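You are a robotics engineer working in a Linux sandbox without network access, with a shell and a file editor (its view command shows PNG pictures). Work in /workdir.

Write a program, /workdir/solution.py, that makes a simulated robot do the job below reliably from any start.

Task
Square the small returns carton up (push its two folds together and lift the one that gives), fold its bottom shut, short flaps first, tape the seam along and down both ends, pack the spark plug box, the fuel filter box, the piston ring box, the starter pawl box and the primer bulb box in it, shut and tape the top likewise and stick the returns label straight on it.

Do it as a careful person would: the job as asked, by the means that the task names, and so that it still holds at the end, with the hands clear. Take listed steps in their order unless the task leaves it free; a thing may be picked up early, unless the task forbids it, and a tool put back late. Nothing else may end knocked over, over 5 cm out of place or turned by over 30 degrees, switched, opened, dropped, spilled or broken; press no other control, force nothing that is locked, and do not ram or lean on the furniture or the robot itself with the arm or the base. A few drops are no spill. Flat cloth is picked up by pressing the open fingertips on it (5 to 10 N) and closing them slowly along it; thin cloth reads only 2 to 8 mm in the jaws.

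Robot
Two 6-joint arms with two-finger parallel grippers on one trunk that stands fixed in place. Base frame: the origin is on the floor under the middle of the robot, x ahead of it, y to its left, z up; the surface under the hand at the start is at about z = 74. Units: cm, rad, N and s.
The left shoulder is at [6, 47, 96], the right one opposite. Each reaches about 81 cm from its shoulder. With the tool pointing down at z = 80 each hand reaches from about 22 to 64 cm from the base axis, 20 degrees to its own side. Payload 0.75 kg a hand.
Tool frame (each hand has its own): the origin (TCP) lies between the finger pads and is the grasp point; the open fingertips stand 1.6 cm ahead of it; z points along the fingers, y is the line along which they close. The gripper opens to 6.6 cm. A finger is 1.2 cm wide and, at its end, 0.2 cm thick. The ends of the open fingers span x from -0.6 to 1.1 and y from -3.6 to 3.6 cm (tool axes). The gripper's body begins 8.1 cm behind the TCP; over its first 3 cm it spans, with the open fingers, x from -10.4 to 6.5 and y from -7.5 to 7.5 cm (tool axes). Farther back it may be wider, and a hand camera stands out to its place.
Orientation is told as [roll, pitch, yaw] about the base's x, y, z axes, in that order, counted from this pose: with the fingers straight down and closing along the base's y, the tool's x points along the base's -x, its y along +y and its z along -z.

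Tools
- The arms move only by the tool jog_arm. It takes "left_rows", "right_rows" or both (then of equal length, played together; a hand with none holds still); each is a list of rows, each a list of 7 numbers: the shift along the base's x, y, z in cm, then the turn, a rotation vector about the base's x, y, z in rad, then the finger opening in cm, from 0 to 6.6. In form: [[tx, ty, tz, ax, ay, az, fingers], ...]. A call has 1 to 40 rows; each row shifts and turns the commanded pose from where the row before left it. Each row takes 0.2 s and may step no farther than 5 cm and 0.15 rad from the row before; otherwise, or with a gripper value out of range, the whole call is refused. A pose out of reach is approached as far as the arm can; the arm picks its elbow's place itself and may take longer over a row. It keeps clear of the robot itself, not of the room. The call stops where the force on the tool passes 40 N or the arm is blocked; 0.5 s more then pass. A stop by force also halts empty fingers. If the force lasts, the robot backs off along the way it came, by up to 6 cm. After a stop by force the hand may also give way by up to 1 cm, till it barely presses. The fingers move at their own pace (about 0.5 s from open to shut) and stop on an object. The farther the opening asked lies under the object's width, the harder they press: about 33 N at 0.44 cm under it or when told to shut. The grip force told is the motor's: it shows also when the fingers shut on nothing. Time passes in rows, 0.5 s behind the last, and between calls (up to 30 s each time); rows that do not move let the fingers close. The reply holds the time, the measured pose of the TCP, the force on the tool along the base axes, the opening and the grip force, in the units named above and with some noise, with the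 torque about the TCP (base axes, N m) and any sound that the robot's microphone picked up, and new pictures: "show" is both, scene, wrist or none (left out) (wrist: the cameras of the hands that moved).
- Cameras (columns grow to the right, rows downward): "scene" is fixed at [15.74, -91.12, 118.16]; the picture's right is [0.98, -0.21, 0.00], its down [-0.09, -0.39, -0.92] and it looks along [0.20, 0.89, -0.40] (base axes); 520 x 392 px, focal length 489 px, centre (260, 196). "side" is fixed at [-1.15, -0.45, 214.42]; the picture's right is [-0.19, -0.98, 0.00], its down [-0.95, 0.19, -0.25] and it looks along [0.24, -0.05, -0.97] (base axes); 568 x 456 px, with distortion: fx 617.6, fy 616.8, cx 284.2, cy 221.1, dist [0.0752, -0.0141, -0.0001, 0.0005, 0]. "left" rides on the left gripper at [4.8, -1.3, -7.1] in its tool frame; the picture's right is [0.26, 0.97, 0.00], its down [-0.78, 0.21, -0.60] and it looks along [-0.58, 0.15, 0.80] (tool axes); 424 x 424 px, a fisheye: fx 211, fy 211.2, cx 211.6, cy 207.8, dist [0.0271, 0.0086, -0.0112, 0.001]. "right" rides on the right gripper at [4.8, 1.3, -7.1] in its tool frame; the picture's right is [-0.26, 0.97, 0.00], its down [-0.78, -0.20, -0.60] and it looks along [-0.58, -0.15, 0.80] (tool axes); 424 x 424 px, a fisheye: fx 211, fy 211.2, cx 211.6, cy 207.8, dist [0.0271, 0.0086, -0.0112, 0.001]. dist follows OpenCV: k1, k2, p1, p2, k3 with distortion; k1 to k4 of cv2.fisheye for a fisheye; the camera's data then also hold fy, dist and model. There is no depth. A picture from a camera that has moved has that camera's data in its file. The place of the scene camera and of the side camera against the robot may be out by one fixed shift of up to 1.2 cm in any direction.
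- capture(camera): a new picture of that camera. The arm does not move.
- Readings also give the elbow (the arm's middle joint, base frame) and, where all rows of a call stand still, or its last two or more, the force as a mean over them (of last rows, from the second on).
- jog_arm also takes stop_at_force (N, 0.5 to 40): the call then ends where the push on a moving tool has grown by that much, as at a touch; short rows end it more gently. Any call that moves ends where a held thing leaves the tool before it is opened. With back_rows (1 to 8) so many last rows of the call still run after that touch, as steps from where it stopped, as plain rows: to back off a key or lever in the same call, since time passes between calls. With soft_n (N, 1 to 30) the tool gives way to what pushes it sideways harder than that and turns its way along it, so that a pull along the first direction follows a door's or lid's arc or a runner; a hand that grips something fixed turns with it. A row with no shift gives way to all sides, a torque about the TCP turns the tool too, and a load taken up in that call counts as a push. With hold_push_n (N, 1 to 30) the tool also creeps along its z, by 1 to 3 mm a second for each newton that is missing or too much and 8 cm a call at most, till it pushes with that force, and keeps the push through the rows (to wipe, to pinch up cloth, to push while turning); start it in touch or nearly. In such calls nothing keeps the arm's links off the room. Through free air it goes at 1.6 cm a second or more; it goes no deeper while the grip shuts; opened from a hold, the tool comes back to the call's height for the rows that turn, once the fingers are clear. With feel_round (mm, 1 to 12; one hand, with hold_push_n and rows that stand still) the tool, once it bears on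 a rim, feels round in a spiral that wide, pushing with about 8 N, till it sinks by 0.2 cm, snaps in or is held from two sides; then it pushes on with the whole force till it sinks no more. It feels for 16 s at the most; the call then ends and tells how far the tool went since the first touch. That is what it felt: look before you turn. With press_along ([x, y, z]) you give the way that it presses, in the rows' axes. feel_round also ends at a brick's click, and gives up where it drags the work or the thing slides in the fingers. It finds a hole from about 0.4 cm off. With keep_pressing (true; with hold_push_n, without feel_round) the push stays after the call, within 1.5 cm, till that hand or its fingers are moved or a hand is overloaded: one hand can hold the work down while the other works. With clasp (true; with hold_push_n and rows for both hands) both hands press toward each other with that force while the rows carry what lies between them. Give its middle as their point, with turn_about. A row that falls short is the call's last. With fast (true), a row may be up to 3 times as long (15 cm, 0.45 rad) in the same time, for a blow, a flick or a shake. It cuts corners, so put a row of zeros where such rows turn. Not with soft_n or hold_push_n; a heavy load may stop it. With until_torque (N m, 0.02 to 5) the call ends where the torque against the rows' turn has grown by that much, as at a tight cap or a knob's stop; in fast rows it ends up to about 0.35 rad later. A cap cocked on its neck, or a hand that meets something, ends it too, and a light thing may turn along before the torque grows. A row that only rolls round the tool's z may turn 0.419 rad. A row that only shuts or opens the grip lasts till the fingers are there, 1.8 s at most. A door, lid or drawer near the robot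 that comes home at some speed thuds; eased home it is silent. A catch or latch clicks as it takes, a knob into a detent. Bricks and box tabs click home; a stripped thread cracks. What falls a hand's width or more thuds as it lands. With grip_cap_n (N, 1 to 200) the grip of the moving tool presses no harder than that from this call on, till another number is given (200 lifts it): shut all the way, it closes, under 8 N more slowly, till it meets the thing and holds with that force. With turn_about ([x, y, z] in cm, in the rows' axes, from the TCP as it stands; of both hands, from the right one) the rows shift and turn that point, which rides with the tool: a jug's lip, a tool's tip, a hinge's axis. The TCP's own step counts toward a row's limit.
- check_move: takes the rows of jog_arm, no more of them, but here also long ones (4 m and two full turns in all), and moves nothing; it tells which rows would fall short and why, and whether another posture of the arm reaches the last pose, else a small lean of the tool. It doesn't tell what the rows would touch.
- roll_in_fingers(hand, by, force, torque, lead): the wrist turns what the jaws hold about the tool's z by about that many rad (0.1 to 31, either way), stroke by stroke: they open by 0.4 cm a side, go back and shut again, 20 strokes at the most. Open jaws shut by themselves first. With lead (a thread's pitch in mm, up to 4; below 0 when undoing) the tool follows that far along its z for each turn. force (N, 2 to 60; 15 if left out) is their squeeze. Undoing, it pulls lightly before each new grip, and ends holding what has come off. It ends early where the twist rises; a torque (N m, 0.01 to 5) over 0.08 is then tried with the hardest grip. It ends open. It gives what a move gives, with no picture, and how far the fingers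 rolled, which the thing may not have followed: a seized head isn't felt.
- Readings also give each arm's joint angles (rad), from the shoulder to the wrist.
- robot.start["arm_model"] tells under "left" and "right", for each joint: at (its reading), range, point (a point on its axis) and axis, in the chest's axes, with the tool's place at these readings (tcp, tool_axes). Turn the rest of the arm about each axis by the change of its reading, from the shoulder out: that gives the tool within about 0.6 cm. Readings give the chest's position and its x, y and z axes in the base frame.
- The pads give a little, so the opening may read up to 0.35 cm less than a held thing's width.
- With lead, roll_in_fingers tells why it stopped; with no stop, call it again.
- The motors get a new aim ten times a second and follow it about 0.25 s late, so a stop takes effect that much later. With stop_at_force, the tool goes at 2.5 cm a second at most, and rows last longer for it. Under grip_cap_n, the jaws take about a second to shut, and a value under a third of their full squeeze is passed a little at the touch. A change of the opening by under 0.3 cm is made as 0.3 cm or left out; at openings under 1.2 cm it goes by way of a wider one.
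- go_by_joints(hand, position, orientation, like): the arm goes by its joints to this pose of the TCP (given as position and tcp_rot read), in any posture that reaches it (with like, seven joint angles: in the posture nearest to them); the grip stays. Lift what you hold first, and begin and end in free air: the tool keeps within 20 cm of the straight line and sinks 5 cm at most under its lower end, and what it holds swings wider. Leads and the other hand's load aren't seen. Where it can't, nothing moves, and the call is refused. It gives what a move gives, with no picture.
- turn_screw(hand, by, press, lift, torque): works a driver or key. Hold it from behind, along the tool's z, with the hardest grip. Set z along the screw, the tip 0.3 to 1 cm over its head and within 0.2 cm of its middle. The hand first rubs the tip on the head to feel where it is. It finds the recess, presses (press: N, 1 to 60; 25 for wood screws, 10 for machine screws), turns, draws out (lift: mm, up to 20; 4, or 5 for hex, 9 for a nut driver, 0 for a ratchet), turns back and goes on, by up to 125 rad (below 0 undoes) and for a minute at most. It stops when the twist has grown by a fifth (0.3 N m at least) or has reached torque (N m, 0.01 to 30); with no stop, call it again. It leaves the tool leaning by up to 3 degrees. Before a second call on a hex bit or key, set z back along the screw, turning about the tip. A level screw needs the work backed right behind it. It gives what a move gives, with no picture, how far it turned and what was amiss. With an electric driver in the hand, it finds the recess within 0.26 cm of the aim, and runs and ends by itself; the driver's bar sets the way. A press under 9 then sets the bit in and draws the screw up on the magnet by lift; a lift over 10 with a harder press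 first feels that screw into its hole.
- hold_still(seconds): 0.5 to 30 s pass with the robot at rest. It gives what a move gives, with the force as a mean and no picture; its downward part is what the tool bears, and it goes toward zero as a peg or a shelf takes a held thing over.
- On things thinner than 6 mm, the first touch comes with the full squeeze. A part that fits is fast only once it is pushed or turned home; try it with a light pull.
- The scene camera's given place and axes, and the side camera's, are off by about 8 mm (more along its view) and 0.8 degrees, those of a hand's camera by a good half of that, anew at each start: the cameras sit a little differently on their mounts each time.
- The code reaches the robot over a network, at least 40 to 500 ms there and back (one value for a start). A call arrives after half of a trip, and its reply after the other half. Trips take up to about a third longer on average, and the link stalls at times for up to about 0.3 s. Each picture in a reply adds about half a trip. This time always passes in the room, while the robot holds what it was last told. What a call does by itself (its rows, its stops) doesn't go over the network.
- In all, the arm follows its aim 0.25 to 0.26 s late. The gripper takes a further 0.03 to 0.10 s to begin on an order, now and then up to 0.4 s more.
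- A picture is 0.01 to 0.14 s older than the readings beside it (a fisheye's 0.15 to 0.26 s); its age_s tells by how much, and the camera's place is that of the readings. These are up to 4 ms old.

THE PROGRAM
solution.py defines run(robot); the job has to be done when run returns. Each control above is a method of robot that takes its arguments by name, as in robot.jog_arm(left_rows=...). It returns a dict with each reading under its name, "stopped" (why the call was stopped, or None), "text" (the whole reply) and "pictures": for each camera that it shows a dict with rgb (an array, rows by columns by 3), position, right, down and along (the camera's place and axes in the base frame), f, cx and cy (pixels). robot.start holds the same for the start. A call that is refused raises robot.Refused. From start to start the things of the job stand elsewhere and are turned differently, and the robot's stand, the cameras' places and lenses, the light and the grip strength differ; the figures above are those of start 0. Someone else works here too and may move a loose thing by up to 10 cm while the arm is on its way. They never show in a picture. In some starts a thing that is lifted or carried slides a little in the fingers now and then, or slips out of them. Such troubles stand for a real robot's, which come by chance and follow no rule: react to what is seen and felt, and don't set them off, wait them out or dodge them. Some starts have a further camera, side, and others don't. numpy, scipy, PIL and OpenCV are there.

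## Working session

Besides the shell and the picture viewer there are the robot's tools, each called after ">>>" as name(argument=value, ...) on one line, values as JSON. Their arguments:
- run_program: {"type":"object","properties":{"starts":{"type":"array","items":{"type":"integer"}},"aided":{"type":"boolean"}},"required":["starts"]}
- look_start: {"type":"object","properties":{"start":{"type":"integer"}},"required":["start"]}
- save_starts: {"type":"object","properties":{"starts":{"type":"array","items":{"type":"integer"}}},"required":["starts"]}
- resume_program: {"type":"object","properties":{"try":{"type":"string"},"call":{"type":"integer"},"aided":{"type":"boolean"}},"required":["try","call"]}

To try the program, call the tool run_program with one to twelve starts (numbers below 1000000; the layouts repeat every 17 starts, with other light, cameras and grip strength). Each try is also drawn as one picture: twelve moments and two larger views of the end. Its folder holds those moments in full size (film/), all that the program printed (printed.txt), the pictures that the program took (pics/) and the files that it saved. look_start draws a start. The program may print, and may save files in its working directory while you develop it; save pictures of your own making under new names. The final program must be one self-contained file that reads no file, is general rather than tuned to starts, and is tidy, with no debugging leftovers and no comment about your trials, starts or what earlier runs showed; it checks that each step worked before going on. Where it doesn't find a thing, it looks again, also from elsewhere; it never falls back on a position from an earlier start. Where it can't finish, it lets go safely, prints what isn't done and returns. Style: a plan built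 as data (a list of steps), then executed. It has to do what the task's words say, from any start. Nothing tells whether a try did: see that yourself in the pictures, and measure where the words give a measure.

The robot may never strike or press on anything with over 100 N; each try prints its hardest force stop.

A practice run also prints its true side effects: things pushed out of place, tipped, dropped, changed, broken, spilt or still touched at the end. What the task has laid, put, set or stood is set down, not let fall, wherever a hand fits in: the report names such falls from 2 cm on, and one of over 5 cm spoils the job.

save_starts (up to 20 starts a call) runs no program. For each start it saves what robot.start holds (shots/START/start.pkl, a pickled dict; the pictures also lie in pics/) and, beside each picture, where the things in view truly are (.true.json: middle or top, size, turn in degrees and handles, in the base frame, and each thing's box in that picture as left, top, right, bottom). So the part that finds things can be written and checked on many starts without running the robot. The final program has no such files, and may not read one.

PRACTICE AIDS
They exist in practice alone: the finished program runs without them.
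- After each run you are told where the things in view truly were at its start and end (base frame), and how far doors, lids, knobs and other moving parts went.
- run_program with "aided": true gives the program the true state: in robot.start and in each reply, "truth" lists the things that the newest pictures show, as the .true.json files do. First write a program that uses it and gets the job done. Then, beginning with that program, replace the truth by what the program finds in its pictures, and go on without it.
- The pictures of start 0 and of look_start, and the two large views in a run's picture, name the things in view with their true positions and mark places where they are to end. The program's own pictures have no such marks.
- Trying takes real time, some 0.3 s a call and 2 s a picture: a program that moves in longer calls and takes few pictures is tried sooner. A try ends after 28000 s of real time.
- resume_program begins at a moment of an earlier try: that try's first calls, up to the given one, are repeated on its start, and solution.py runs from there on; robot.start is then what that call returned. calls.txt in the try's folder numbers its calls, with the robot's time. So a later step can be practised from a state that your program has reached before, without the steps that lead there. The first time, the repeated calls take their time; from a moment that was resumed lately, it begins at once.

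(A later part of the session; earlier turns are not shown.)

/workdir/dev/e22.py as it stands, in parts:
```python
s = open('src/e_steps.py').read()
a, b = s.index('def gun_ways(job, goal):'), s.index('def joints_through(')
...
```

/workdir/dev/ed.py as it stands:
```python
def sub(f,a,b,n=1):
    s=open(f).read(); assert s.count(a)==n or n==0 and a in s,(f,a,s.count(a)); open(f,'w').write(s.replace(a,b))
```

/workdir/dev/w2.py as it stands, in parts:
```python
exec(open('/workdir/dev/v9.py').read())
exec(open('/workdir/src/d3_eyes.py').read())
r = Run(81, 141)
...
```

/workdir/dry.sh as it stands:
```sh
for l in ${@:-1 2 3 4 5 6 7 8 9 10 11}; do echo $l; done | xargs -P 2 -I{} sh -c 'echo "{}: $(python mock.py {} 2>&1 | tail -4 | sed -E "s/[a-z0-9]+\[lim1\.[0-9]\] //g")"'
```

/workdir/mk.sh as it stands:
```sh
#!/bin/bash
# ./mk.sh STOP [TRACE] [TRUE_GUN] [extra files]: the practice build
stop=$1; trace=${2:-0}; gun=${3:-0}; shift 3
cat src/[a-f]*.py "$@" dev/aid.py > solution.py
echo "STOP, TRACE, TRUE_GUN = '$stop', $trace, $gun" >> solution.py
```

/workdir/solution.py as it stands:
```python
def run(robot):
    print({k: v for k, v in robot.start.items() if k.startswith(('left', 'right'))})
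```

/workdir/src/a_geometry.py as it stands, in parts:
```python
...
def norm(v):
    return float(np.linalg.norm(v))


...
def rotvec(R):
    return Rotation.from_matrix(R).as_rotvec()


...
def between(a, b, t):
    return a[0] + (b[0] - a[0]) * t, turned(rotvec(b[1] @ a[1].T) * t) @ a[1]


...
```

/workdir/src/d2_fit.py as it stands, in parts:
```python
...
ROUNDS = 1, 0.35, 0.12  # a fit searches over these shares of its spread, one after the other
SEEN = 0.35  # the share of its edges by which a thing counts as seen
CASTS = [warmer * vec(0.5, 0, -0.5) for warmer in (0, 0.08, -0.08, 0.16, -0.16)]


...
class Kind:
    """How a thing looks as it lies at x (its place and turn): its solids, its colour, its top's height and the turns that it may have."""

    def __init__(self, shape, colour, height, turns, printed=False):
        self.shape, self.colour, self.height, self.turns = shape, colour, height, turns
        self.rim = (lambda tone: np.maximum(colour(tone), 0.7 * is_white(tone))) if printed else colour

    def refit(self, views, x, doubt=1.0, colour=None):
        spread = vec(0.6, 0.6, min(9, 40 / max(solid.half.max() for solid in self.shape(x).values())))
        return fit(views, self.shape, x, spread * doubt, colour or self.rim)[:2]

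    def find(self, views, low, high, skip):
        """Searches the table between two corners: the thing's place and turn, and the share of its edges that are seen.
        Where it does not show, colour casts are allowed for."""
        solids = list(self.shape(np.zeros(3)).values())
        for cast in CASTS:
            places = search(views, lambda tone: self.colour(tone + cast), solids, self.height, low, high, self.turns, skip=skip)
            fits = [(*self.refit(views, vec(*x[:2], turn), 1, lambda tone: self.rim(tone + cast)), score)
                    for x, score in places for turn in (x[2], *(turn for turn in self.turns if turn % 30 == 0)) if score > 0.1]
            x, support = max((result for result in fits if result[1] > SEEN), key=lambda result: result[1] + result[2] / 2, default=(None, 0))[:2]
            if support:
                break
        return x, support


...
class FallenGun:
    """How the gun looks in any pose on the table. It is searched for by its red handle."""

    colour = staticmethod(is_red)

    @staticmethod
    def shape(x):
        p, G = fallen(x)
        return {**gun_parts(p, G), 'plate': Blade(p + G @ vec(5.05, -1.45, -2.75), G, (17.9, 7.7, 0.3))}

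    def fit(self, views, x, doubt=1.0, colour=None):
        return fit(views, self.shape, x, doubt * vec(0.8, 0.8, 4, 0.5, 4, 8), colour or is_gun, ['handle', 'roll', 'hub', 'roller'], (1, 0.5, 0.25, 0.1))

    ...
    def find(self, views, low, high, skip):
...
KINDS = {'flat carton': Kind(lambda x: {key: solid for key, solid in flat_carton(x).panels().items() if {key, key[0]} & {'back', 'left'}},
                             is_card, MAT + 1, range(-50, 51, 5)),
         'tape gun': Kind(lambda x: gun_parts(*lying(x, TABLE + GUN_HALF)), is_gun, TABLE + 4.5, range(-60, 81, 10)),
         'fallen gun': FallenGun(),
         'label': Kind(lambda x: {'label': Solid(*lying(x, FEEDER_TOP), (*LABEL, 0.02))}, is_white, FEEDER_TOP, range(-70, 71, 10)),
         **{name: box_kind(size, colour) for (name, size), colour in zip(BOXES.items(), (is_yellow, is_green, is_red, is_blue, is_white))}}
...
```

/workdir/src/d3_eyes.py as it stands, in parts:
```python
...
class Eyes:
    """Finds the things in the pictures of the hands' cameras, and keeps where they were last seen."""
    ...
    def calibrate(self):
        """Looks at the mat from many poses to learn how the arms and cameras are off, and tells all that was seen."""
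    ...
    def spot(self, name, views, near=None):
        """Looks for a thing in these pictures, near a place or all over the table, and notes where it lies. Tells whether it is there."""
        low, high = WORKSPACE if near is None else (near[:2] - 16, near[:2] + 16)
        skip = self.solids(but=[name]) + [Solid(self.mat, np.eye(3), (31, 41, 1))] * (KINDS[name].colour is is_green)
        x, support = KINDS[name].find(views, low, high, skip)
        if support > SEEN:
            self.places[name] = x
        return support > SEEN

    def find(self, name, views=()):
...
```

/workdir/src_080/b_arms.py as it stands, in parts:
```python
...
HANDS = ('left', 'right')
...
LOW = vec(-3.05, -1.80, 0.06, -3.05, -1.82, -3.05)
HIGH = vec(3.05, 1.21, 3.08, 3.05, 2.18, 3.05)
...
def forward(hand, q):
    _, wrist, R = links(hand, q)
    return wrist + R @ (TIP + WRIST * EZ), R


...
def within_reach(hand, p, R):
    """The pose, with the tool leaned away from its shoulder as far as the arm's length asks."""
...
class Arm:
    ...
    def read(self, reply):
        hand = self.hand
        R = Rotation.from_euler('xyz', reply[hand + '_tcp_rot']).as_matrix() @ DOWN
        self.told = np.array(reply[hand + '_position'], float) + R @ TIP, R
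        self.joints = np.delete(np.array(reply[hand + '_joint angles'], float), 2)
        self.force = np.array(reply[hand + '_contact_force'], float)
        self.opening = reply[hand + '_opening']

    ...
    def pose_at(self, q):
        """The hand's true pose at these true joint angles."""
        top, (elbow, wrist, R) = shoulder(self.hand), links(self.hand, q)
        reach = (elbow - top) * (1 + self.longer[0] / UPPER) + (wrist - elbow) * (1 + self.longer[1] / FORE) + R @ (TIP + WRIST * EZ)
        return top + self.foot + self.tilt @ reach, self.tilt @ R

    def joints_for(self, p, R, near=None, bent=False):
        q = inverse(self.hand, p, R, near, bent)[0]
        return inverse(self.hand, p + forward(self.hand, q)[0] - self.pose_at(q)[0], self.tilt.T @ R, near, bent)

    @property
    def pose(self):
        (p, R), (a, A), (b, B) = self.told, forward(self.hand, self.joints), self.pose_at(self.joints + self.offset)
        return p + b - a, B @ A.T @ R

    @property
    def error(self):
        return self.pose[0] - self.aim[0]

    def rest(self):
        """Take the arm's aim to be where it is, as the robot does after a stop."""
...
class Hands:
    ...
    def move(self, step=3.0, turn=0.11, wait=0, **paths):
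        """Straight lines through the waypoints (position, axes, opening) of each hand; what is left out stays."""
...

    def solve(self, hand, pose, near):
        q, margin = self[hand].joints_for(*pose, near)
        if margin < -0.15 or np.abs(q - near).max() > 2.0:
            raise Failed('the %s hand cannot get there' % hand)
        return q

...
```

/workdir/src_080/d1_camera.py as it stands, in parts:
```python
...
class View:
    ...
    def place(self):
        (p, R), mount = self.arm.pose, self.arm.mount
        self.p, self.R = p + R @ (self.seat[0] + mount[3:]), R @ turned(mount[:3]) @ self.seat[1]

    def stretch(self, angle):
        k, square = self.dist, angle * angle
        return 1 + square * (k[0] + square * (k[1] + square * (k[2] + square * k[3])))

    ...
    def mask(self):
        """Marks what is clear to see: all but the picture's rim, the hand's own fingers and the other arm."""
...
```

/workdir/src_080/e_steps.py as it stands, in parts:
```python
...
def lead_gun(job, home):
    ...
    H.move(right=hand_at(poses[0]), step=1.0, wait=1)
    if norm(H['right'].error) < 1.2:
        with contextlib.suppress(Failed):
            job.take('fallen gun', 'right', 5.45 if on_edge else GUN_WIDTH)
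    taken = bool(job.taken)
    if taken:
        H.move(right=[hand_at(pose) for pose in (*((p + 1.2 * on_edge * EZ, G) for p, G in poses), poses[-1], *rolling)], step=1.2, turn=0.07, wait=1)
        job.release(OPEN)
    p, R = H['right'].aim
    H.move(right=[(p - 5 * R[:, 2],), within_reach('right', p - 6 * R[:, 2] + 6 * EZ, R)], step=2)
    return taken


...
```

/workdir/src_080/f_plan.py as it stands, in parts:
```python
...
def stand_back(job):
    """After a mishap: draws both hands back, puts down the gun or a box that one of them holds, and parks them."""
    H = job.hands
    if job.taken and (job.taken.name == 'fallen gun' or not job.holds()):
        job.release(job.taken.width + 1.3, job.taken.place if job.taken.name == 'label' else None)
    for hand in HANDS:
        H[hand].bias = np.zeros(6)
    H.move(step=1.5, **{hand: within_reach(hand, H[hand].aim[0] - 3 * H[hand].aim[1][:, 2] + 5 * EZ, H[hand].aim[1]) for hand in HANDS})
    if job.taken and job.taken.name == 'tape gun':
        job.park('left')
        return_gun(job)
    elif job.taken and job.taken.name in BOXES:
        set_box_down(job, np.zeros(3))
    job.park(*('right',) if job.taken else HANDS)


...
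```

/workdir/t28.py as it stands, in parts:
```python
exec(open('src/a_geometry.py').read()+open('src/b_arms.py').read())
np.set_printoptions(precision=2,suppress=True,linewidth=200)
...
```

```bash
cd /workdir; cp src_080/d2_fit.py src_080/d3_eyes.py src/; python3 - <<'EOF'
import sys; sys.path.insert(0,'dev')
from ed import sub
sub('src/d3_eyes.py', '''        x, support = KINDS[name].find(views, low, high, skip)
        if support > SEEN:
            self.places[name] = x
        return support > SEEN
''', '''        for cast in CASTS:
            x, support = KINDS[name].find([view.warmer(cast) for view in views], low, high, skip)
            if support > SEEN:
                self.places[name] = x
                return True
        return False
''')
sub('src/d3_eyes.py', '''SEEN = 0.35  # the share of its edges by which a thing counts as seen
''', '''SEEN = 0.35  # the share of its edges by which a thing counts as seen
CASTS = 0, 0.08, -0.08, 0.16, -0.16  # the colour casts that are tried, one after the other, on pictures that do not show a thing
''')
sub('src/d1_camera.py', '''    def stretch(self, angle):''', '''    def warmer(self, cast):
        """The picture with so much more red and less blue."""
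        view = copy.copy(self)
        view.tone = self.tone + np.float32(cast * vec(0.5, 0, -0.5))
        return view

    def stretch(self, angle):''')
EOF
cat > dev/w4.py <<'EOF'
# regression of get_ready's finding, with synthetic casts:  w4.py PART CAST...
exec(open('/workdir/dev/v9.py').read())
exec(open('/workdir/src/d3_eyes.py').read())
def load(start):
    S = pickle.load(open('/workdir/state/ready/%d.pkl' % start, 'rb'))
    r = object.__new__(Run); r.V = pickle.load(open('/workdir/runs/%03d_start%d/views.pkl' % (S['run'], start), 'rb'))[0]; r.files = dict(zip(S['ns'], S['files']))
    views = [r.view(n) for n in S['ns']]
    for v in views: v.arm.calibrate(S['flaws'][v.arm.hand]); v.other.calibrate(S['flaws'][v.other.hand]); v.place(); v.mask()
    return S, views
TR = {'flat carton': 'carton', 'tape gun': 'red tape gun', 'label': 'returns label'}
if __name__ == '__main__':
  starts = sorted(int(os.path.basename(f)[:-4]) for f in glob.glob('/workdir/state/ready/*.pkl'))[::-1]
  _f = Kind.find; count = [0, 0]
  def f(self, *a): count[0] += 1; r = _f(self, *a); count[1] = r[1]; return r
  Kind.find = f
  step = int(os.environ.get('STEP', 1))
  for start in starts[::step][int(sys.argv[1])::2]:
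    S, views0 = load(start)
    for cast in map(float, sys.argv[2:]):
        views = [v.warmer(cast) for v in views0]
        e = Eyes(None); e.mat = S['mat']; out = []
        for name in ('flat carton', 'tape gun', 'label', *BOXES):
            count[0] = 0
            ok = e.spot(name, views[-16 if name == 'flat carton' else -4:])
            t = S['truth'].get(TR.get(name, name)) or S['truth'].get('label')
            err = norm(e.places[name][:2] - np.array(t['middle'][:2])) if ok and t and name not in ('flat carton', 'tape gun') else 0
            if not ok or count[0] > 1 or err > 1.5 or count[1] < 0.42: out.append('%s:%s%d s%.2f e%.1f' % (name[:6], '' if ok else 'NOT', count[0], count[1], err))
        if out: print(start, cast, ' '.join(out), flush=True)
EOF
export OMP_NUM_THREADS=1; time (python3 dev/w4.py 0 0 & python3 dev/w4.py 1 0; wait)
```

```text
Traceback (most recent call last):
  File "/workdir/dev/w4.py", line 26, in <module>
    err = norm(e.places[name][:2] - np.array(t['middle'][:2])) if ok and t and name not in ('flat carton', 'tape gun') else 0
                                             ~^^^^^^^^^^
KeyError: 'middle'
Traceback (most recent call last):
  File "/workdir/dev/w4.py", line 26, in <module>
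    err = norm(e.places[name][:2] - np.array(t['middle'][:2])) if ok and t and name not in ('flat carton', 'tape gun') else 0
                                             ~^^^^^^^^^^
KeyError: 'middle'

real	0m10.657s
user	0m19.860s
sys	0m0.783s
```

```bash
cd /workdir; python3 -c "
import pickle; S=pickle.load(open('state/ready/141.pkl','rb')); print(S['truth']['primer bulb box'], S['truth'].keys())"; sed -i "s/t\['middle'\]/t['middle_cm']/" dev/w4.py
```

```text
{'name': 'primer bulb box', 'centre': [37.4, -38.0, 75.6], 'size': [4.2, 4.0, 3.2], 'yaw': 86.0, 'tilt': 0, 'foot_top_z': [74.0, 77.2]} dict_keys(['carton', 'spark plug box', 'carton inside', 'fuel filter box', 'piston ring box', 'starter pawl box', 'primer bulb box', 'returns label', 'carton back bottom flap', 'carton right bottom flap', 'carton back wall', 'carton front bottom flap', 'carton left bottom flap', 'carton left wall', 'carton back top flap', 'carton front top flap', 'red tape gun', 'label feeder', 'carton right top flap', 'carton right wall'])
```

```bash
cd /workdir; sed -i "s/t\['middle_cm'\]/t['centre']/" dev/w4.py; export OMP_NUM_THREADS=1; time (python3 dev/w4.py 0 0 & python3 dev/w4.py 1 0; wait)
```

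```text
141 0.0 primer:2 s0.56 e0.5
112 0.0 starte:1 s0.41 e0.7 primer:1 s0.37 e0.8
105 0.0 flat c:1 s0.41 e0.0
101 0.0 primer:1 s0.39 e0.3
50 0.0 primer:1 s0.41 e0.3
3 0.0 flat c:1 s0.42 e0.0
real	5m36.572s
user	11m0.916s
sys	0m1.875s
```

```bash
cd /workdir; export OMP_NUM_THREADS=1; (STEP=4 python3 dev/w4.py 0 -0.12 0.12 > /tmp/w4a.txt & STEP=4 python3 dev/w4.py 1 -0.12 0.12 > /tmp/w4b.txt; wait) ; cat /tmp/w4a.txt /tmp/w4b.txt
```

```text
141 -0.12 flat c:2 s0.39 e0.0 label:2 s0.76 e0.4 primer:1 s0.37 e15.9
107 -0.12 flat c:1 s0.41 e0.0 label:2 s0.74 e0.4
107 0.12 tape g:1 s0.37 e0.0 primer:1 s0.37 e0.5
97 -0.12 flat c:1 s0.38 e0.0 label:2 s0.39 e39.0 spark :1 s0.37 e0.3
97 0.12 tape g:3 s0.58 e0.0 primer:3 s0.46 e0.3
76 -0.12 flat c:1 s0.40 e0.0 label:2 s0.67 e0.2 primer:2 s0.62 e0.2
76 0.12 tape g:3 s0.54 e0.0
63 -0.12 flat c:2 s0.43 e0.0 primer:2 s0.51 e0.1
63 0.12 primer:1 s0.41 e0.2
46 -0.12 flat c:1 s0.38 e0.0 primer:2 s0.53 e0.4
9 -0.12 flat c:1 s0.37 e0.0
9 0.12 primer:3 s0.44 e0.2
112 -0.12 flat c:2 s0.44 e0.0 starte:1 s0.41 e0.7 primer:2 s0.39 e0.8
112 0.12 label:3 s0.83 e0.8 starte:1 s0.38 e0.7 primer:1 s0.35 e0.8
103 -0.12 flat c:2 s0.43 e0.0 primer:2 s0.44 e0.2
82 -0.12 flat c:1 s0.42 e0.0 label:2 s0.76 e0.0
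82 0.12 tape g:3 s0.55 e0.0 primer:1 s0.39 e0.0
67 0.12 tape g:3 s0.54 e0.0 primer:3 s0.41 e0.3
50 -0.12 flat c:2 s0.43 e0.0 primer:2 s0.43 e0.3
50 0.12 tape g:3 s0.54 e0.0 primer:3 s0.39 e0.3
39 0.12 tape g:3 s0.37 e0.0 primer:3 s0.42 e0.3
4 -0.12 flat c:1 s0.42 e0.0
4 0.12 tape g:3 s0.51 e0.0 primer:1 s0.36 e0.4
```

```bash
cd /workdir; python3 - <<'EOF'
import sys; sys.path.insert(0,'dev')
from ed import sub
sub('src/d3_eyes.py', '''        for cast in CASTS:
            x, support = KINDS[name].find([view.warmer(cast) for view in views], low, high, skip)
            if support > SEEN:
                self.places[name] = x
                return True
        return False
''', '''        x, support = None, 0
        for cast in KINDS[name].casts:
            if support < SEEN + 0.1:
                x, support = max((x, support), KINDS[name].find([view.warmer(cast) for view in views], low, high, skip), key=lambda result: result[1])
        if support > SEEN:
            self.places[name] = x
        return support > SEEN
''')
sub('src/d3_eyes.py', '''CASTS = 0, 0.08, -0.08, 0.16, -0.16  # the colour casts that are tried, one after the other, on pictures that do not show a thing
''', '')
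sub('src/d2_fit.py', '''the turns that it may have."""

''', '''the turns that it may have."""

    casts = 0, 0.08, -0.08, 0.16, -0.16  # the colour casts that are tried in turn on pictures that do not show it clearly

''')
sub('src/d2_fit.py', '''    colour = staticmethod(is_red)
''', '''    colour, casts = staticmethod(is_red), (0,)
''')
sub('src/b_arms.py', '''    @property
    def pose(self):
        (p, R), (a, A)''', '''    def stiffly(self, q, p):
        """The joint angles that bring the fingertips from these ones to a place nearby while the wrist stays as it is."""
        here = self.pose_at(q)[0]
        J = np.column_stack([self.pose_at(q + 0.01 * d)[0] - here for d in np.eye(6)[:3]]) / 0.01
        return q + np.r_[np.linalg.solve(J.T @ J + 9 * np.eye(3), J.T @ (p - here)), 0, 0, 0]

    @property
    def pose(self):
        (p, R), (a, A)''')
sub('src/b_arms.py', '''    def solve(self, hand, pose, near):''', '''    def draw_back(self, hands, back, up):
        """Draws hands back along their fingers and up, with a stiff wrist where the joints do not let the tool keep its axes."""
        tracks = {hand: [] for hand in hands}
        for hand in hands:
            arm, q = self[hand], self[hand].q
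            goal = within_reach(hand, arm.aim[0] - back * arm.aim[1][:, 2] + up * EZ, arm.aim[1])
            for share in np.linspace(0, 1, math.ceil((back + up) / 1.7) + 1)[1:]:
                p, R = between(arm.aim, goal, share)
                exact, margin = arm.joints_for(p, R, q)
                q = exact if margin > -0.05 and np.abs(exact - q).max() < 0.5 else arm.stiffly(q, p)
                tracks[hand].append((q, arm.grip))
        self.play(tracks)

    def solve(self, hand, pose, near):''')
sub('src/e_steps.py', '''    p, R = H['right'].aim
    H.move(right=[(p - 5 * R[:, 2],), within_reach('right', p - 6 * R[:, 2] + 6 * EZ, R)], step=2)
''', '''    H.draw_back(['right'], 5, 0)
    H.draw_back(['right'], 1, 6)
''')
sub('src/f_plan.py', '''    H.move(step=1.5, **{hand: within_reach(hand, H[hand].aim[0] - 3 * H[hand].aim[1][:, 2] + 5 * EZ, H[hand].aim[1]) for hand in HANDS})
''', '''    H.draw_back(HANDS, 3, 5)
''')
EOF
cat > dev/w5.py <<'EOF'
exec(open('/workdir/dev/vload.py').read())
def make(q, off=np.zeros(6)):
    a = object.__new__(Arm); a.hand = 'right'; a.calibrate(np.r_[off, np.zeros(13)]); a.q = q; a.aim = a.pose_at(q); a.grip = 6.6
    H = object.__new__(Hands); H.arms = {'right': a}
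    def play(tracks, wait=0): H.tracks = tracks; a.q = tracks['right'][-1][0]; a.aim = a.pose_at(a.q)
    H.play = play
    return H, a
q0 = vec(0.391, 0.421, 2.129, 0.464, 0.33, 2.969)
H, a = make(q0)
for path in ([(a.aim[0] - 5 * a.aim[1][:, 2],)], [(a.aim[0] - 3 * a.aim[1][:, 2] + 5 * EZ,)]):
    try: H.move(right=path, step=1.5); print('old ok', a.q)
    except Failed as e: print('old:', e)
    H, a = make(q0)
p0, R0 = a.aim
for b, u in ((5, 0), (1, 6), (3, 5)):
    H.draw_back(['right'], b, u)
    for q, _ in H.tracks['right']: p, R = a.pose_at(q); print(q, (p - p0) @ R0, p[2], '%.0f' % math.degrees(norm(rotvec(R @ R0.T))))
    print()
rng = np.random.default_rng(0); errs = []; stiff = 0
while len(errs) < 1500:
    q = rng.uniform(LOW, HIGH); p, R = forward('right', q)
    if not (15 < p[0] < 70 and -55 < p[1] < 15 and 74 < p[2] < 105 and R[2, 2] < 0.2): continue
    H, a = make(q); H.draw_back(['right'], 3, 5); qs = np.array([q] + [t[0] for t in H.tracks['right']])
    errs.append((norm(a.aim[0] - (p - 3 * R[:, 2] + 5 * EZ)), math.degrees(norm(rotvec(a.aim[1] @ R.T))), np.abs(np.diff(qs, axis=0)).max(), min((qs - LOW).min(), (HIGH - qs).min())))
print(np.percentile(errs, (0, 1, 50, 90, 99, 100), axis=0))
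EOF
python3 dev/w5.py
```

```text
old ok [0.37 0.26 2.17 0.36 0.45 3.06]
old: the right hand cannot get there
[0.38 0.37 2.15 0.42 0.37 3.01] [ 0.    0.   -1.67] 77.22525823168897 0
[0.38 0.31 2.16 0.39 0.4  3.04] [-0.    0.   -3.33] 78.80337887999966 0
[0.37 0.26 2.17 0.36 0.45 3.06] [ 0.  0. -5.] 80.38149952831034 0

[0.37 0.22 2.17 0.33 0.49 3.1 ] [ 0.29 -0.25 -6.34] 81.77087400610762 0
[0.37 0.17 2.18 0.33 0.49 3.1 ] [ 0.56 -0.5  -7.65] 83.13235326206807 2
[0.37 0.13 2.2  0.33 0.49 3.1 ] [ 0.85 -0.75 -8.99] 84.52316815776825 3
[0.37 0.08 2.21 0.33 0.49 3.1 ] [  1.14  -1.01 -10.33] 85.91401887488459 5
[0.37 0.03 2.22 0.33 0.49 3.1 ] [  1.43  -1.26 -11.66] 87.30494125523698 7

[ 0.36 -0.02  2.24  0.33  0.49  3.1 ] [  1.57  -1.44 -13.18] 88.80999536486975 9
[ 0.36 -0.07  2.26  0.33  0.49  3.1 ] [  1.74  -1.64 -14.72] 90.35440808876723 11
[ 0.36 -0.13  2.27  0.33  0.49  3.1 ] [  1.91  -1.83 -16.27] 91.89898297235828 14
[ 0.36 -0.18  2.29  0.33  0.49  3.1 ] [  2.08  -2.02 -17.81] 93.44364713688053 16
[ 0.35 -0.23  2.3   0.33  0.49  3.1 ] [  2.25  -2.22 -19.35] 94.9884543703938 18

[[ 0.    0.    0.01 -0.58]
 [ 0.    0.    0.02 -0.27]
 [ 0.    0.    0.06  0.2 ]
 [ 0.06 10.56  0.22  0.66]
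 [ 2.23 36.49  0.45  0.94]
 [ 4.52 52.05  0.5   1.08]]
```

```bash
cd /workdir; export OMP_NUM_THREADS=1; (STEP=12 python3 dev/w4.py 0 0 -0.12 > /tmp/w4a.txt &  (./mk.sh none 0 0; sh dry.sh 1 3 | cut -c1-300; python3 dev/mc.py 3 12 | tail -4 | cut -c1-300); wait); cat /tmp/w4a.txt; cat src/[a-f]*.py > solution.py; python3 -c "import solution"; cp solution.py sol_084.py; rm -rf src_084; cp -r src src_084
```

```text
1: open[tape 1.0; spark0.6; prime1.0] stand[spark0.6] tape1[ok|.........; ok|ok; lim1.3] over[prime1.3] spark[label1.1] fuel[grasp 1.2 189 24 -8 ] primer[grasp 1.2 0 18 0 ] tape2[ok|.........; ok|ok; lim1.3] END label3 #447 t1156
3: open[label1.5; prime1.1] square[lim1.4; plat0.3] tape1[ok|.........; ok|ok; lim1.3] over[prime1.2] spark[grasp 1.2 0 24 -8 ] starter[grasp 1.2 180 24 8 ; plat1.2] tape2[ok|.........; ok|ok; lim1.3] END label3 #451 t1156
layout 3 mat [37.  6.] 12 of 12
141 0.0 primer:2 s0.56 e0.5
141 -0.12 flat c:4 s0.49 e0.0 label:2 s0.76 e0.4 primer:4 s0.58 e0.5
76 -0.12 flat c:2 s0.46 e0.0 label:2 s0.67 e0.2 primer:2 s0.62 e0.2
9 0.0 flat c:5 s0.30 e0.0
9 -0.12 flat c:5 s0.06 e0.0
```

>>> run_program(starts=[147,148,149,150,151,152,153,154,155,156,157,158])

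```text
start 147: the program ran to its end; ended at 1542 s after 747 calls; force stops 0; side effects: none; picture: runs/084_start147/film.png
truly, at the start (base frame, cm): spark plug box middle [37.8, 33.6, 75.3], turned 152.0 degrees; small returns carton inside top [37.6, 4.0, 82.0], turned -70.0 degrees; fuel filter box middle [48.3, 31.3, 75.7], turned 54.0 degrees; piston ring box middle [34.4, -22.8, 75.1], turned 41.0 degrees; starter pawl box middle [36.2, -46.4, 75.2], turned -115.0 degrees; primer bulb box middle [46.8, -27.2, 75.6], turned -101.0 degrees; returns label middle [58.9, 33.6, 81.5], turned -73.0 degrees; small returns carton back bottom flap middle [38.6, -11.6, 75.3], turned to 0.0 degrees (shut 90.0, open 0.0); small returns carton right bottom flap middle [40.1, -14.8, 74.6], turned to -0.0 degrees (shut 90.0, open 0.0); small returns carton left wall middle [40.6, 8.8, 75.0], turned to 2.0 degrees (shut 90.0, open 0.0); small returns carton back wall middle [46.9, -8.6, 75.3], turned to 178.0 degrees (shut 90.0, open 0.0); small returns carton right wall middle [48.1, -11.9, 74.6], turned to 2.0 degrees (shut 90.0, open 0.0); small returns carton left top flap middle [48.6, 11.7, 75.0], turned to 0.0 degrees (shut 90.0, open 0.0); small returns carton left bottom flap middle [32.6, 5.9, 75.0], turned to 0.0 degrees (shut 90.0, open 0.0); small returns carton front top flap middle [50.2, 8.5, 74.4], turned to 0.0 degrees (shut 90.0, open 0.0); small returns carton front bottom flap middle [33.5, 2.5, 74.4], turned to 0.0 degrees (shut 90.0, open 0.0)
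truly, at the end (base frame, cm): small returns carton middle [48.5, 7.4, 79.4], turned -58.0 degrees; spark plug box middle [45.2, 3.3, 75.8], turned 32.0 degrees; small returns carton inside top [41.9, 3.4, 75.0], turned -58.0 degrees; piston ring box middle [35.5, 5.8, 75.9], turned -56.0 degrees; starter pawl box middle [41.9, -3.9, 76.1], turned -148.0 degrees; primer bulb box middle [37.9, 0.9, 76.1], turned 122.0 degrees; returns label middle [39.4, 1.5, 84.7], turned -147.0 degrees; small returns carton left top flap middle [38.3, 9.5, 84.0], turned to 91.4 degrees (shut 90.0, open 0.0); small returns carton left wall middle [36.2, 12.7, 79.4], turned to 87.7 degrees (shut 90.0, open 0.0); small returns carton back top flap middle [38.9, 0.9, 84.5], turned to 90.3 degrees (shut 90.0, open 0.0); small returns carton right top flap middle [45.8, -3.2, 84.1], turned to 90.3 degrees (shut 90.0, open 0.0); small returns carton front top flap middle [45.2, 5.4, 84.5], turned to 90.2 degrees (shut 90.0, open 0.0); small returns carton back wall middle [35.7, -1.1, 79.4], turned to 92.3 degrees (shut 90.0, open 0.0); small returns carton right wall middle [48.0, -6.4, 79.4], turned to 87.7 degrees (shut 90.0, open 0.0); small returns carton left bottom flap middle [38.3, 9.5, 74.7], turned to 89.7 degrees (shut 90.0, open 0.0); small returns carton back bottom flap middle [38.9, 0.9, 74.4], turned to 90.0 degrees (shut 90.0, open 0.0)
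truly, parts that move: small returns carton back bottom flap turns from 90 (shut) to 0 (open) degrees: 0 at the start, -1.5 to 90.5 on the way, 90 at the end; small returns carton right bottom flap turns from 90 (shut) to 0 (open) degrees: -0 at the start, -0 to 153.3 on the way, 89.7 at the end; small returns carton left wall turns from 90 (shut) to 0 (open) degrees: 2 at the start, 2 to 135 on the way, 87.7 at the end; small returns carton back wall turns from 90 (shut) to 0 (open) degrees: 178 at the start, 45 to 178 on the way, 92.3 at the end; small returns carton right wall turns from 90 (shut) to 0 (open) degrees: 2 at the start, 2 to 135 on the way, 87.7 at the end; small returns carton left top flap turns from 90 (shut) to 0 (open) degrees: 0 at the start, 0 to 151 on the way, 91.4 at the end; small returns carton left bottom flap turns from 90 (shut) to 0 (open) degrees: 0 at the start, 0 to 152.7 on the way, 89.7 at the end; small returns carton front top flap turns from 90 (shut) to 0 (open) degrees: 0 at the start, -47.3 to 90.4 on the way, 90.2 at the end
The carton is packed, taped and labelled.

start 148: the program ran to its end; ended at 1512 s after 693 calls; force stops 0; side effects: none; picture: runs/084_start148/film.png
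truly, at the start (base frame, cm): small returns carton middle [46.9, 3.4, 74.4], turned -99.0 degrees; spark plug box middle [33.7, 37.6, 75.3], turned 95.0 degrees; small returns carton inside top [42.5, 4.1, 82.0], turned -99.0 degrees; fuel filter box middle [43.1, 39.8, 75.7], turned 118.0 degrees; piston ring box middle [33.6, -28.5, 75.0], turned -3.0 degrees; starter pawl box middle [36.0, -36.9, 75.2], turned -170.0 degrees; primer bulb box middle [35.7, -45.6, 75.6], turned 133.0 degrees; returns label middle [62.3, 34.2, 81.5], turned -98.0 degrees; small returns carton left bottom flap middle [39.0, 8.2, 75.0], turned to 0.0 degrees (shut 90.0, open 0.0); small returns carton front bottom flap middle [38.1, 4.8, 74.4], turned to 0.0 degrees (shut 90.0, open 0.0); small returns carton left wall middle [47.4, 6.8, 75.0], turned to 2.0 degrees (shut 90.0, open 0.0); small returns carton back bottom flap middle [35.7, -10.0, 75.3], turned to 0.0 degrees (shut 90.0, open 0.0); small returns carton back wall middle [44.4, -11.4, 75.3], turned to 178.0 degrees (shut 90.0, open 0.0); small returns carton left top flap middle [55.8, 5.5, 75.0], turned to 0.0 degrees (shut 90.0, open 0.0); small returns carton front top flap middle [55.6, 1.9, 74.4], turned to 0.0 degrees (shut 90.0, open 0.0); label feeder middle [64.8, 33.8, 77.7], turned -98.0 degrees
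truly, at the end (base frame, cm): small returns carton middle [48.6, 7.0, 79.4], turned -56.0 degrees; small returns carton inside top [42.2, 2.7, 75.0], turned -56.0 degrees; fuel filter box middle [43.3, 6.9, 76.5], turned -144.0 degrees; starter pawl box middle [42.3, -4.2, 76.1], turned -146.0 degrees; primer bulb box middle [38.1, -0.2, 76.1], turned 33.0 degrees; returns label middle [39.8, 0.9, 84.7], turned -146.0 degrees; small returns carton left top flap middle [38.4, 8.7, 84.0], turned to 92.2 degrees (shut 90.0, open 0.0); small returns carton back top flap middle [39.3, 0.1, 84.5], turned to 90.3 degrees (shut 90.0, open 0.0); small returns carton left wall middle [36.1, 11.8, 79.4], turned to 87.8 degrees (shut 90.0, open 0.0); small returns carton right top flap middle [46.3, -3.7, 84.0], turned to 91.4 degrees (shut 90.0, open 0.0); small returns carton back wall middle [36.1, -2.0, 79.4], turned to 92.2 degrees (shut 90.0, open 0.0); small returns carton front top flap middle [45.4, 4.9, 84.5], turned to 90.3 degrees (shut 90.0, open 0.0); small returns carton right wall middle [48.5, -6.8, 79.4], turned to 87.8 degrees (shut 90.0, open 0.0); small returns carton left bottom flap middle [38.4, 8.7, 74.7], turned to 89.7 degrees (shut 90.0, open 0.0); small returns carton back bottom flap middle [39.3, 0.1, 74.4], turned to 90.0 degrees (shut 90.0, open 0.0); small returns carton front bottom flap middle [45.4, 4.9, 74.4], turned to 90.0 degrees (shut 90.0, open 0.0)
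truly, parts that move: small returns carton left bottom flap turns from 90 (shut) to 0 (open) degrees: 0 at the start, 0 to 147.9 on the way, 89.7 at the end; small returns carton front bottom flap turns from 90 (shut) to 0 (open) degrees: 0 at the start, -1.4 to 90.4 on the way, 90 at the end; small returns carton left wall turns from 90 (shut) to 0 (open) degrees: 2 at the start, 2 to 134.3 on the way, 87.8 at the end; small returns carton back bottom flap turns from 90 (shut) to 0 (open) degrees: 0 at the start, -1.5 to 90.4 on the way, 90 at the end; small returns carton back wall turns from 90 (shut) to 0 (open) degrees: 178 at the start, 45.7 to 178 on the way, 92.2 at the end; small returns carton left top flap turns from 90 (shut) to 0 (open) degrees: 0 at the start, 0 to 152.4 on the way, 92.2 at the end; small returns carton front top flap turns from 90 (shut) to 0 (open) degrees: 0 at the start, -61.3 to 90.4 on the way, 90.3 at the end; small returns carton back top flap turns from 90 (shut) to 0 (open) degrees: 0 at the start, -62.9 to 90.4 on the way, 90.3 at the end
The carton is packed, taped and labelled.

start 149: the program ran to its end; ended at 1633 s after 722 calls; force stops 0; side effects: none; picture: runs/084_start149/film.png
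truly, at the start (base frame, cm): spark plug box middle [33.6, 31.4, 75.3], turned 58.0 degrees; small returns carton inside top [39.9, 3.4, 82.0], turned -74.0 degrees; fuel filter box middle [47.8, 33.1, 75.7], turned 40.0 degrees; piston ring box middle [34.9, -24.6, 75.0], turned 81.0 degrees; starter pawl box middle [35.5, -43.7, 75.2], turned -138.0 degrees; primer bulb box middle [37.3, -32.5, 75.6], turned 146.0 degrees; returns label middle [61.8, 31.7, 81.5], turned -59.0 degrees; small returns carton back bottom flap middle [39.7, -12.2, 75.3], turned to 0.0 degrees (shut 90.0, open 0.0); small returns carton right bottom flap middle [41.0, -15.5, 74.6], turned to -0.0 degrees (shut 90.0, open 0.0); small returns carton back wall middle [48.3, -9.8, 75.3], turned to 178.0 degrees (shut 90.0, open 0.0); small returns carton right wall middle [49.2, -13.2, 74.6], turned to 2.0 degrees (shut 90.0, open 0.0); small returns carton front bottom flap middle [35.7, 2.2, 74.4], turned to 0.0 degrees (shut 90.0, open 0.0); small returns carton back top flap middle [56.8, -7.4, 75.3], turned to 0.0 degrees (shut 90.0, open 0.0); small returns carton right top flap middle [57.4, -10.9, 74.6], turned to -0.0 degrees (shut 90.0, open 0.0); small returns carton left bottom flap middle [35.1, 5.7, 75.0], turned to 0.0 degrees (shut 90.0, open 0.0); small returns carton left wall middle [43.3, 8.0, 75.0], turned to 2.0 degrees (shut 90.0, open 0.0)
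truly, at the end (base frame, cm): small returns carton middle [48.6, 6.8, 79.4], turned -58.0 degrees; spark plug box middle [45.1, 2.5, 75.8], turned -148.0 degrees; small returns carton inside top [42.1, 2.7, 75.0], turned -58.0 degrees; fuel filter box middle [43.4, 6.9, 76.5], turned 34.0 degrees; piston ring box middle [35.3, 5.5, 75.9], turned -57.0 degrees; starter pawl box middle [42.1, -4.7, 76.1], turned -148.0 degrees; primer bulb box middle [37.8, 0.1, 76.1], turned -58.0 degrees; returns label middle [39.7, 0.6, 84.7], turned -147.0 degrees; small returns carton left top flap middle [38.4, 8.8, 84.1], turned to 90.0 degrees (shut 90.0, open 0.0); small returns carton back top flap middle [39.1, 0.2, 84.5], turned to 90.3 degrees (shut 90.0, open 0.0); small returns carton left wall middle [36.3, 12.0, 79.4], turned to 87.8 degrees (shut 90.0, open 0.0); small returns carton right top flap middle [46.0, -3.9, 84.0], turned to 91.4 degrees (shut 90.0, open 0.0); small returns carton back wall middle [35.8, -1.8, 79.4], turned to 92.2 degrees (shut 90.0, open 0.0); small returns carton front top flap middle [45.4, 4.7, 84.5], turned to 90.2 degrees (shut 90.0, open 0.0); small returns carton right wall middle [48.1, -7.0, 79.4], turned to 87.8 degrees (shut 90.0, open 0.0); small returns carton left bottom flap middle [38.4, 8.8, 74.7], turned to 89.7 degrees (shut 90.0, open 0.0)
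truly, parts that move: small returns carton back bottom flap turns from 90 (shut) to 0 (open) degrees: 0 at the start, -1.5 to 90.5 on the way, 90 at the end; small returns carton right bottom flap turns from 90 (shut) to 0 (open) degrees: -0 at the start, -0 to 153 on the way, 89.7 at the end; small returns carton back wall turns from 90 (shut) to 0 (open) degrees: 178 at the start, 48.3 to 178 on the way, 92.2 at the end; small returns carton right wall turns from 90 (shut) to 0 (open) degrees: 2 at the start, 2 to 131.7 on the way, 87.8 at the end; small returns carton front bottom flap turns from 90 (shut) to 0 (open) degrees: 0 at the start, -1.4 to 90.4 on the way, 90 at the end; small returns carton back top flap turns from 90 (shut) to 0 (open) degrees: 0 at the start, -51 to 90.4 on the way, 90.3 at the end; small returns carton right top flap turns from 90 (shut) to 0 (open) degrees: -0 at the start, -0 to 150.2 on the way, 91.4 at the end; small returns carton left bottom flap turns from 90 (shut) to 0 (open) degrees: 0 at the start, 0 to 151.4 on the way, 89.7 at the end
The carton is packed, taped and labelled.

start 150: the program ran to its end; ended at 1655 s after 710 calls; force stops 0; side effects: none; picture: runs/084_start150/film.png
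truly, at the start (base frame, cm): small returns carton middle [39.2, 8.9, 74.4], turned -92.0 degrees; spark plug box middle [35.2, 41.1, 75.3], turned 30.0 degrees; small returns carton inside top [34.8, 9.1, 82.0], turned -92.0 degrees; fuel filter box middle [45.0, 34.6, 75.7], turned 51.0 degrees; piston ring box middle [34.9, -24.2, 75.0], turned -24.0 degrees; starter pawl box middle [32.8, -31.8, 75.2], turned 12.0 degrees; primer bulb box middle [52.5, -24.2, 75.6], turned -77.0 degrees; returns label middle [61.4, 34.3, 81.5], turned -68.0 degrees; small returns carton left wall middle [39.3, 12.4, 75.0], turned to 2.0 degrees (shut 90.0, open 0.0); small returns carton left top flap middle [47.8, 12.2, 75.0], turned to 0.0 degrees (shut 90.0, open 0.0); small returns carton left bottom flap middle [30.8, 12.7, 75.0], turned to 0.0 degrees (shut 90.0, open 0.0); small returns carton front top flap middle [48.1, 8.7, 74.4], turned to 0.0 degrees (shut 90.0, open 0.0); small returns carton back bottom flap middle [29.9, -5.8, 75.3], turned to 0.0 degrees (shut 90.0, open 0.0); small returns carton front bottom flap middle [30.4, 9.2, 74.4], turned to 0.0 degrees (shut 90.0, open 0.0); small returns carton back wall middle [38.8, -6.0, 75.3], turned to 178.0 degrees (shut 90.0, open 0.0); label feeder middle [63.8, 35.3, 77.7], turned -68.0 degrees
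truly, at the end (base frame, cm): small returns carton middle [48.4, 7.1, 79.4], turned -58.0 degrees; spark plug box middle [45.0, 2.8, 75.8], turned -146.0 degrees; small returns carton inside top [41.9, 3.0, 75.0], turned -58.0 degrees; fuel filter box middle [43.2, 7.0, 76.5], turned -145.0 degrees; piston ring box middle [35.4, 5.2, 75.9], turned -148.0 degrees; primer bulb box middle [37.8, 0.1, 76.1], turned 122.0 degrees; returns label middle [39.5, 1.1, 84.7], turned -146.0 degrees; small returns carton left top flap middle [38.2, 9.0, 84.1], turned to 90.0 degrees (shut 90.0, open 0.0); small returns carton back top flap middle [38.9, 0.4, 84.5], turned to 90.3 degrees (shut 90.0, open 0.0); small returns carton left wall middle [36.0, 12.2, 79.4], turned to 87.6 degrees (shut 90.0, open 0.0); small returns carton right top flap middle [45.9, -3.6, 84.1], turned to 90.1 degrees (shut 90.0, open 0.0); small returns carton back wall middle [35.7, -1.7, 79.4], turned to 92.4 degrees (shut 90.0, open 0.0); small returns carton front top flap middle [45.1, 5.1, 84.5], turned to 90.2 degrees (shut 90.0, open 0.0); small returns carton right wall middle [48.0, -6.7, 79.4], turned to 87.6 degrees (shut 90.0, open 0.0); small returns carton left bottom flap middle [38.2, 9.0, 74.7], turned to 89.7 degrees (shut 90.0, open 0.0); small returns carton back bottom flap middle [38.9, 0.4, 74.4], turned to 90.0 degrees (shut 90.0, open 0.0)
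truly, parts that move: small returns carton left wall turns from 90 (shut) to 0 (open) degrees: 2 at the start, 2 to 134.5 on the way, 87.6 at the end; small returns carton left top flap turns from 90 (shut) to 0 (open) degrees: 0 at the start, 0 to 146.4 on the way, 90 at the end; small returns carton left bottom flap turns from 90 (shut) to 0 (open) degrees: 0 at the start, 0 to 148.2 on the way, 89.7 at the end; small returns carton front top flap turns from 90 (shut) to 0 (open) degrees: 0 at the start, -48.3 to 90.4 on the way, 90.2 at the end; small returns carton back bottom flap turns from 90 (shut) to 0 (open) degrees: 0 at the start, -1.5 to 90.4 on the way, 90 at the end; small returns carton front bottom flap turns from 90 (shut) to 0 (open) degrees: 0 at the start, -1.4 to 90.4 on the way, 90 at the end; small returns carton back wall turns from 90 (shut) to 0 (open) degrees: 178 at the start, 45.5 to 178 on the way, 92.4 at the end; small returns carton back top flap turns from 90 (shut) to 0 (open) degrees: 0 at the start, -48.7 to 90.3 on the way, 90.3 at the end
The carton is packed, taped and labelled.

start 151: the program ran to its end; ended at 1497 s after 701 calls; force stops 0; side effects: none; picture: runs/084_start151/film.png
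truly, at the start (base frame, cm): spark plug box middle [35.6, 29.5, 75.3], turned -11.0 degrees; small returns carton inside top [35.0, 6.6, 82.0], turned -87.0 degrees; fuel filter box middle [27.2, 41.0, 75.7], turned -29.0 degrees; piston ring box middle [25.7, -23.2, 75.0], turned 99.0 degrees; starter pawl box middle [23.0, -44.9, 75.2], turned -164.0 degrees; primer bulb box middle [23.2, -36.0, 75.6], turned 152.0 degrees; returns label middle [51.1, 33.6, 81.5], turned -88.0 degrees; small returns carton back bottom flap middle [31.3, -8.6, 75.3], turned to 0.0 degrees (shut 90.0, open 0.0); small returns carton right bottom flap middle [31.8, -12.1, 74.6], turned to -0.0 degrees (shut 90.0, open 0.0); small returns carton back wall middle [40.2, -8.2, 75.3], turned to 178.0 degrees (shut 90.0, open 0.0); small returns carton right wall middle [40.3, -11.7, 74.6], turned to 2.0 degrees (shut 90.0, open 0.0); small returns carton back top flap middle [49.0, -7.8, 75.3], turned to 0.0 degrees (shut 90.0, open 0.0); small returns carton right top flap middle [48.8, -11.3, 74.6], turned to -0.0 degrees (shut 90.0, open 0.0); small returns carton front bottom flap middle [30.6, 6.4, 74.4], turned to 0.0 degrees (shut 90.0, open 0.0); small returns carton left bottom flap middle [30.8, 9.9, 75.0], turned to 0.0 degrees (shut 90.0, open 0.0); small returns carton left wall middle [39.3, 10.3, 75.0], turned to 2.0 degrees (shut 90.0, open 0.0)
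truly, at the end (base frame, cm): small returns carton middle [42.5, 7.3, 79.4], turned -57.0 degrees; spark plug box middle [39.3, 3.2, 75.8], turned -146.0 degrees; small returns carton inside top [36.0, 3.1, 75.0], turned -57.0 degrees; fuel filter box middle [37.3, 7.1, 76.5], turned -146.0 degrees; piston ring box middle [29.9, 5.6, 75.9], turned 123.0 degrees; starter pawl box middle [36.7, -4.7, 76.1], turned -147.0 degrees; primer bulb box middle [32.0, 0.1, 76.1], turned -147.0 degrees; returns label middle [33.3, 1.1, 84.7], turned -146.0 degrees; small returns carton left top flap middle [32.3, 9.1, 84.0], turned to 91.0 degrees (shut 90.0, open 0.0); small returns carton back top flap middle [33.1, 0.5, 84.5], turned to 90.3 degrees (shut 90.0, open 0.0); small returns carton left wall middle [30.1, 12.2, 79.4], turned to 87.6 degrees (shut 90.0, open 0.0); small returns carton right top flap middle [40.1, -3.4, 84.0], turned to 92.0 degrees (shut 90.0, open 0.0); small returns carton front top flap middle [39.3, 5.2, 84.5], turned to 90.3 degrees (shut 90.0, open 0.0); small returns carton back wall middle [29.9, -1.6, 79.4], turned to 92.4 degrees (shut 90.0, open 0.0); small returns carton right wall middle [42.3, -6.5, 79.4], turned to 87.6 degrees (shut 90.0, open 0.0); small returns carton left bottom flap middle [32.3, 9.1, 74.7], turned to 89.7 degrees (shut 90.0, open 0.0)
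truly, parts that move: small returns carton back bottom flap turns from 90 (shut) to 0 (open) degrees: 0 at the start, -1.5 to 90.4 on the way, 90 at the end; small returns carton right bottom flap turns from 90 (shut) to 0 (open) degrees: -0 at the start, -0 to 153 on the way, 89.7 at the end; small returns carton back wall turns from 90 (shut) to 0 (open) degrees: 178 at the start, 46.2 to 178 on the way, 92.4 at the end; small returns carton right wall turns from 90 (shut) to 0 (open) degrees: 2 at the start, 2 to 133.8 on the way, 87.6 at the end; small returns carton back top flap turns from 90 (shut) to 0 (open) degrees: 0 at the start, -51.8 to 90.4 on the way, 90.3 at the end; small returns carton right top flap turns from 90 (shut) to 0 (open) degrees: -0 at the start, -0 to 151.4 on the way, 92 at the end; small returns carton front bottom flap turns from 90 (shut) to 0 (open) degrees: 0 at the start, -1.4 to 90.4 on the way, 90 at the end; small returns carton left bottom flap turns from 90 (shut) to 0 (open) degrees: 0 at the start, 0 to 153.5 on the way, 89.7 at the end
The carton is packed, taped and labelled.

start 152: the program ran to its end; ended at 1809 s after 794 calls; force stops 0; side effects: none; picture: runs/084_start152/film.png
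truly, at the start (base frame, cm): small returns carton middle [39.5, 9.6, 74.4], turned -81.0 degrees; spark plug box middle [33.8, 44.3, 75.3], turned -129.0 degrees; small returns carton inside top [35.1, 8.9, 82.0], turned -81.0 degrees; fuel filter box middle [30.3, 33.6, 75.7], turned 68.0 degrees; piston ring box middle [32.1, -25.6, 75.0], turned -1.0 degrees; starter pawl box middle [32.0, -35.4, 75.2], turned -127.0 degrees; primer bulb box middle [44.3, -21.8, 75.6], turned -61.0 degrees; returns label middle [46.3, 38.0, 81.5], turned -78.0 degrees; small returns carton back bottom flap middle [33.1, -6.6, 75.3], turned to 0.0 degrees (shut 90.0, open 0.0); small returns carton left wall middle [39.0, 13.1, 75.0], turned to 2.0 degrees (shut 90.0, open 0.0); small returns carton left bottom flap middle [30.6, 11.8, 75.0], turned to 0.0 degrees (shut 90.0, open 0.0); small returns carton back wall middle [41.9, -5.2, 75.3], turned to 178.0 degrees (shut 90.0, open 0.0); label feeder middle [48.8, 38.6, 77.7], turned -78.0 degrees; small returns carton left top flap middle [47.4, 14.4, 75.0], turned to 0.0 degrees (shut 90.0, open 0.0); small returns carton front bottom flap middle [30.8, 8.2, 74.4], turned to 0.0 degrees (shut 90.0, open 0.0); small returns carton front top flap middle [48.3, 11.0, 74.4], turned to 0.0 degrees (shut 90.0, open 0.0)
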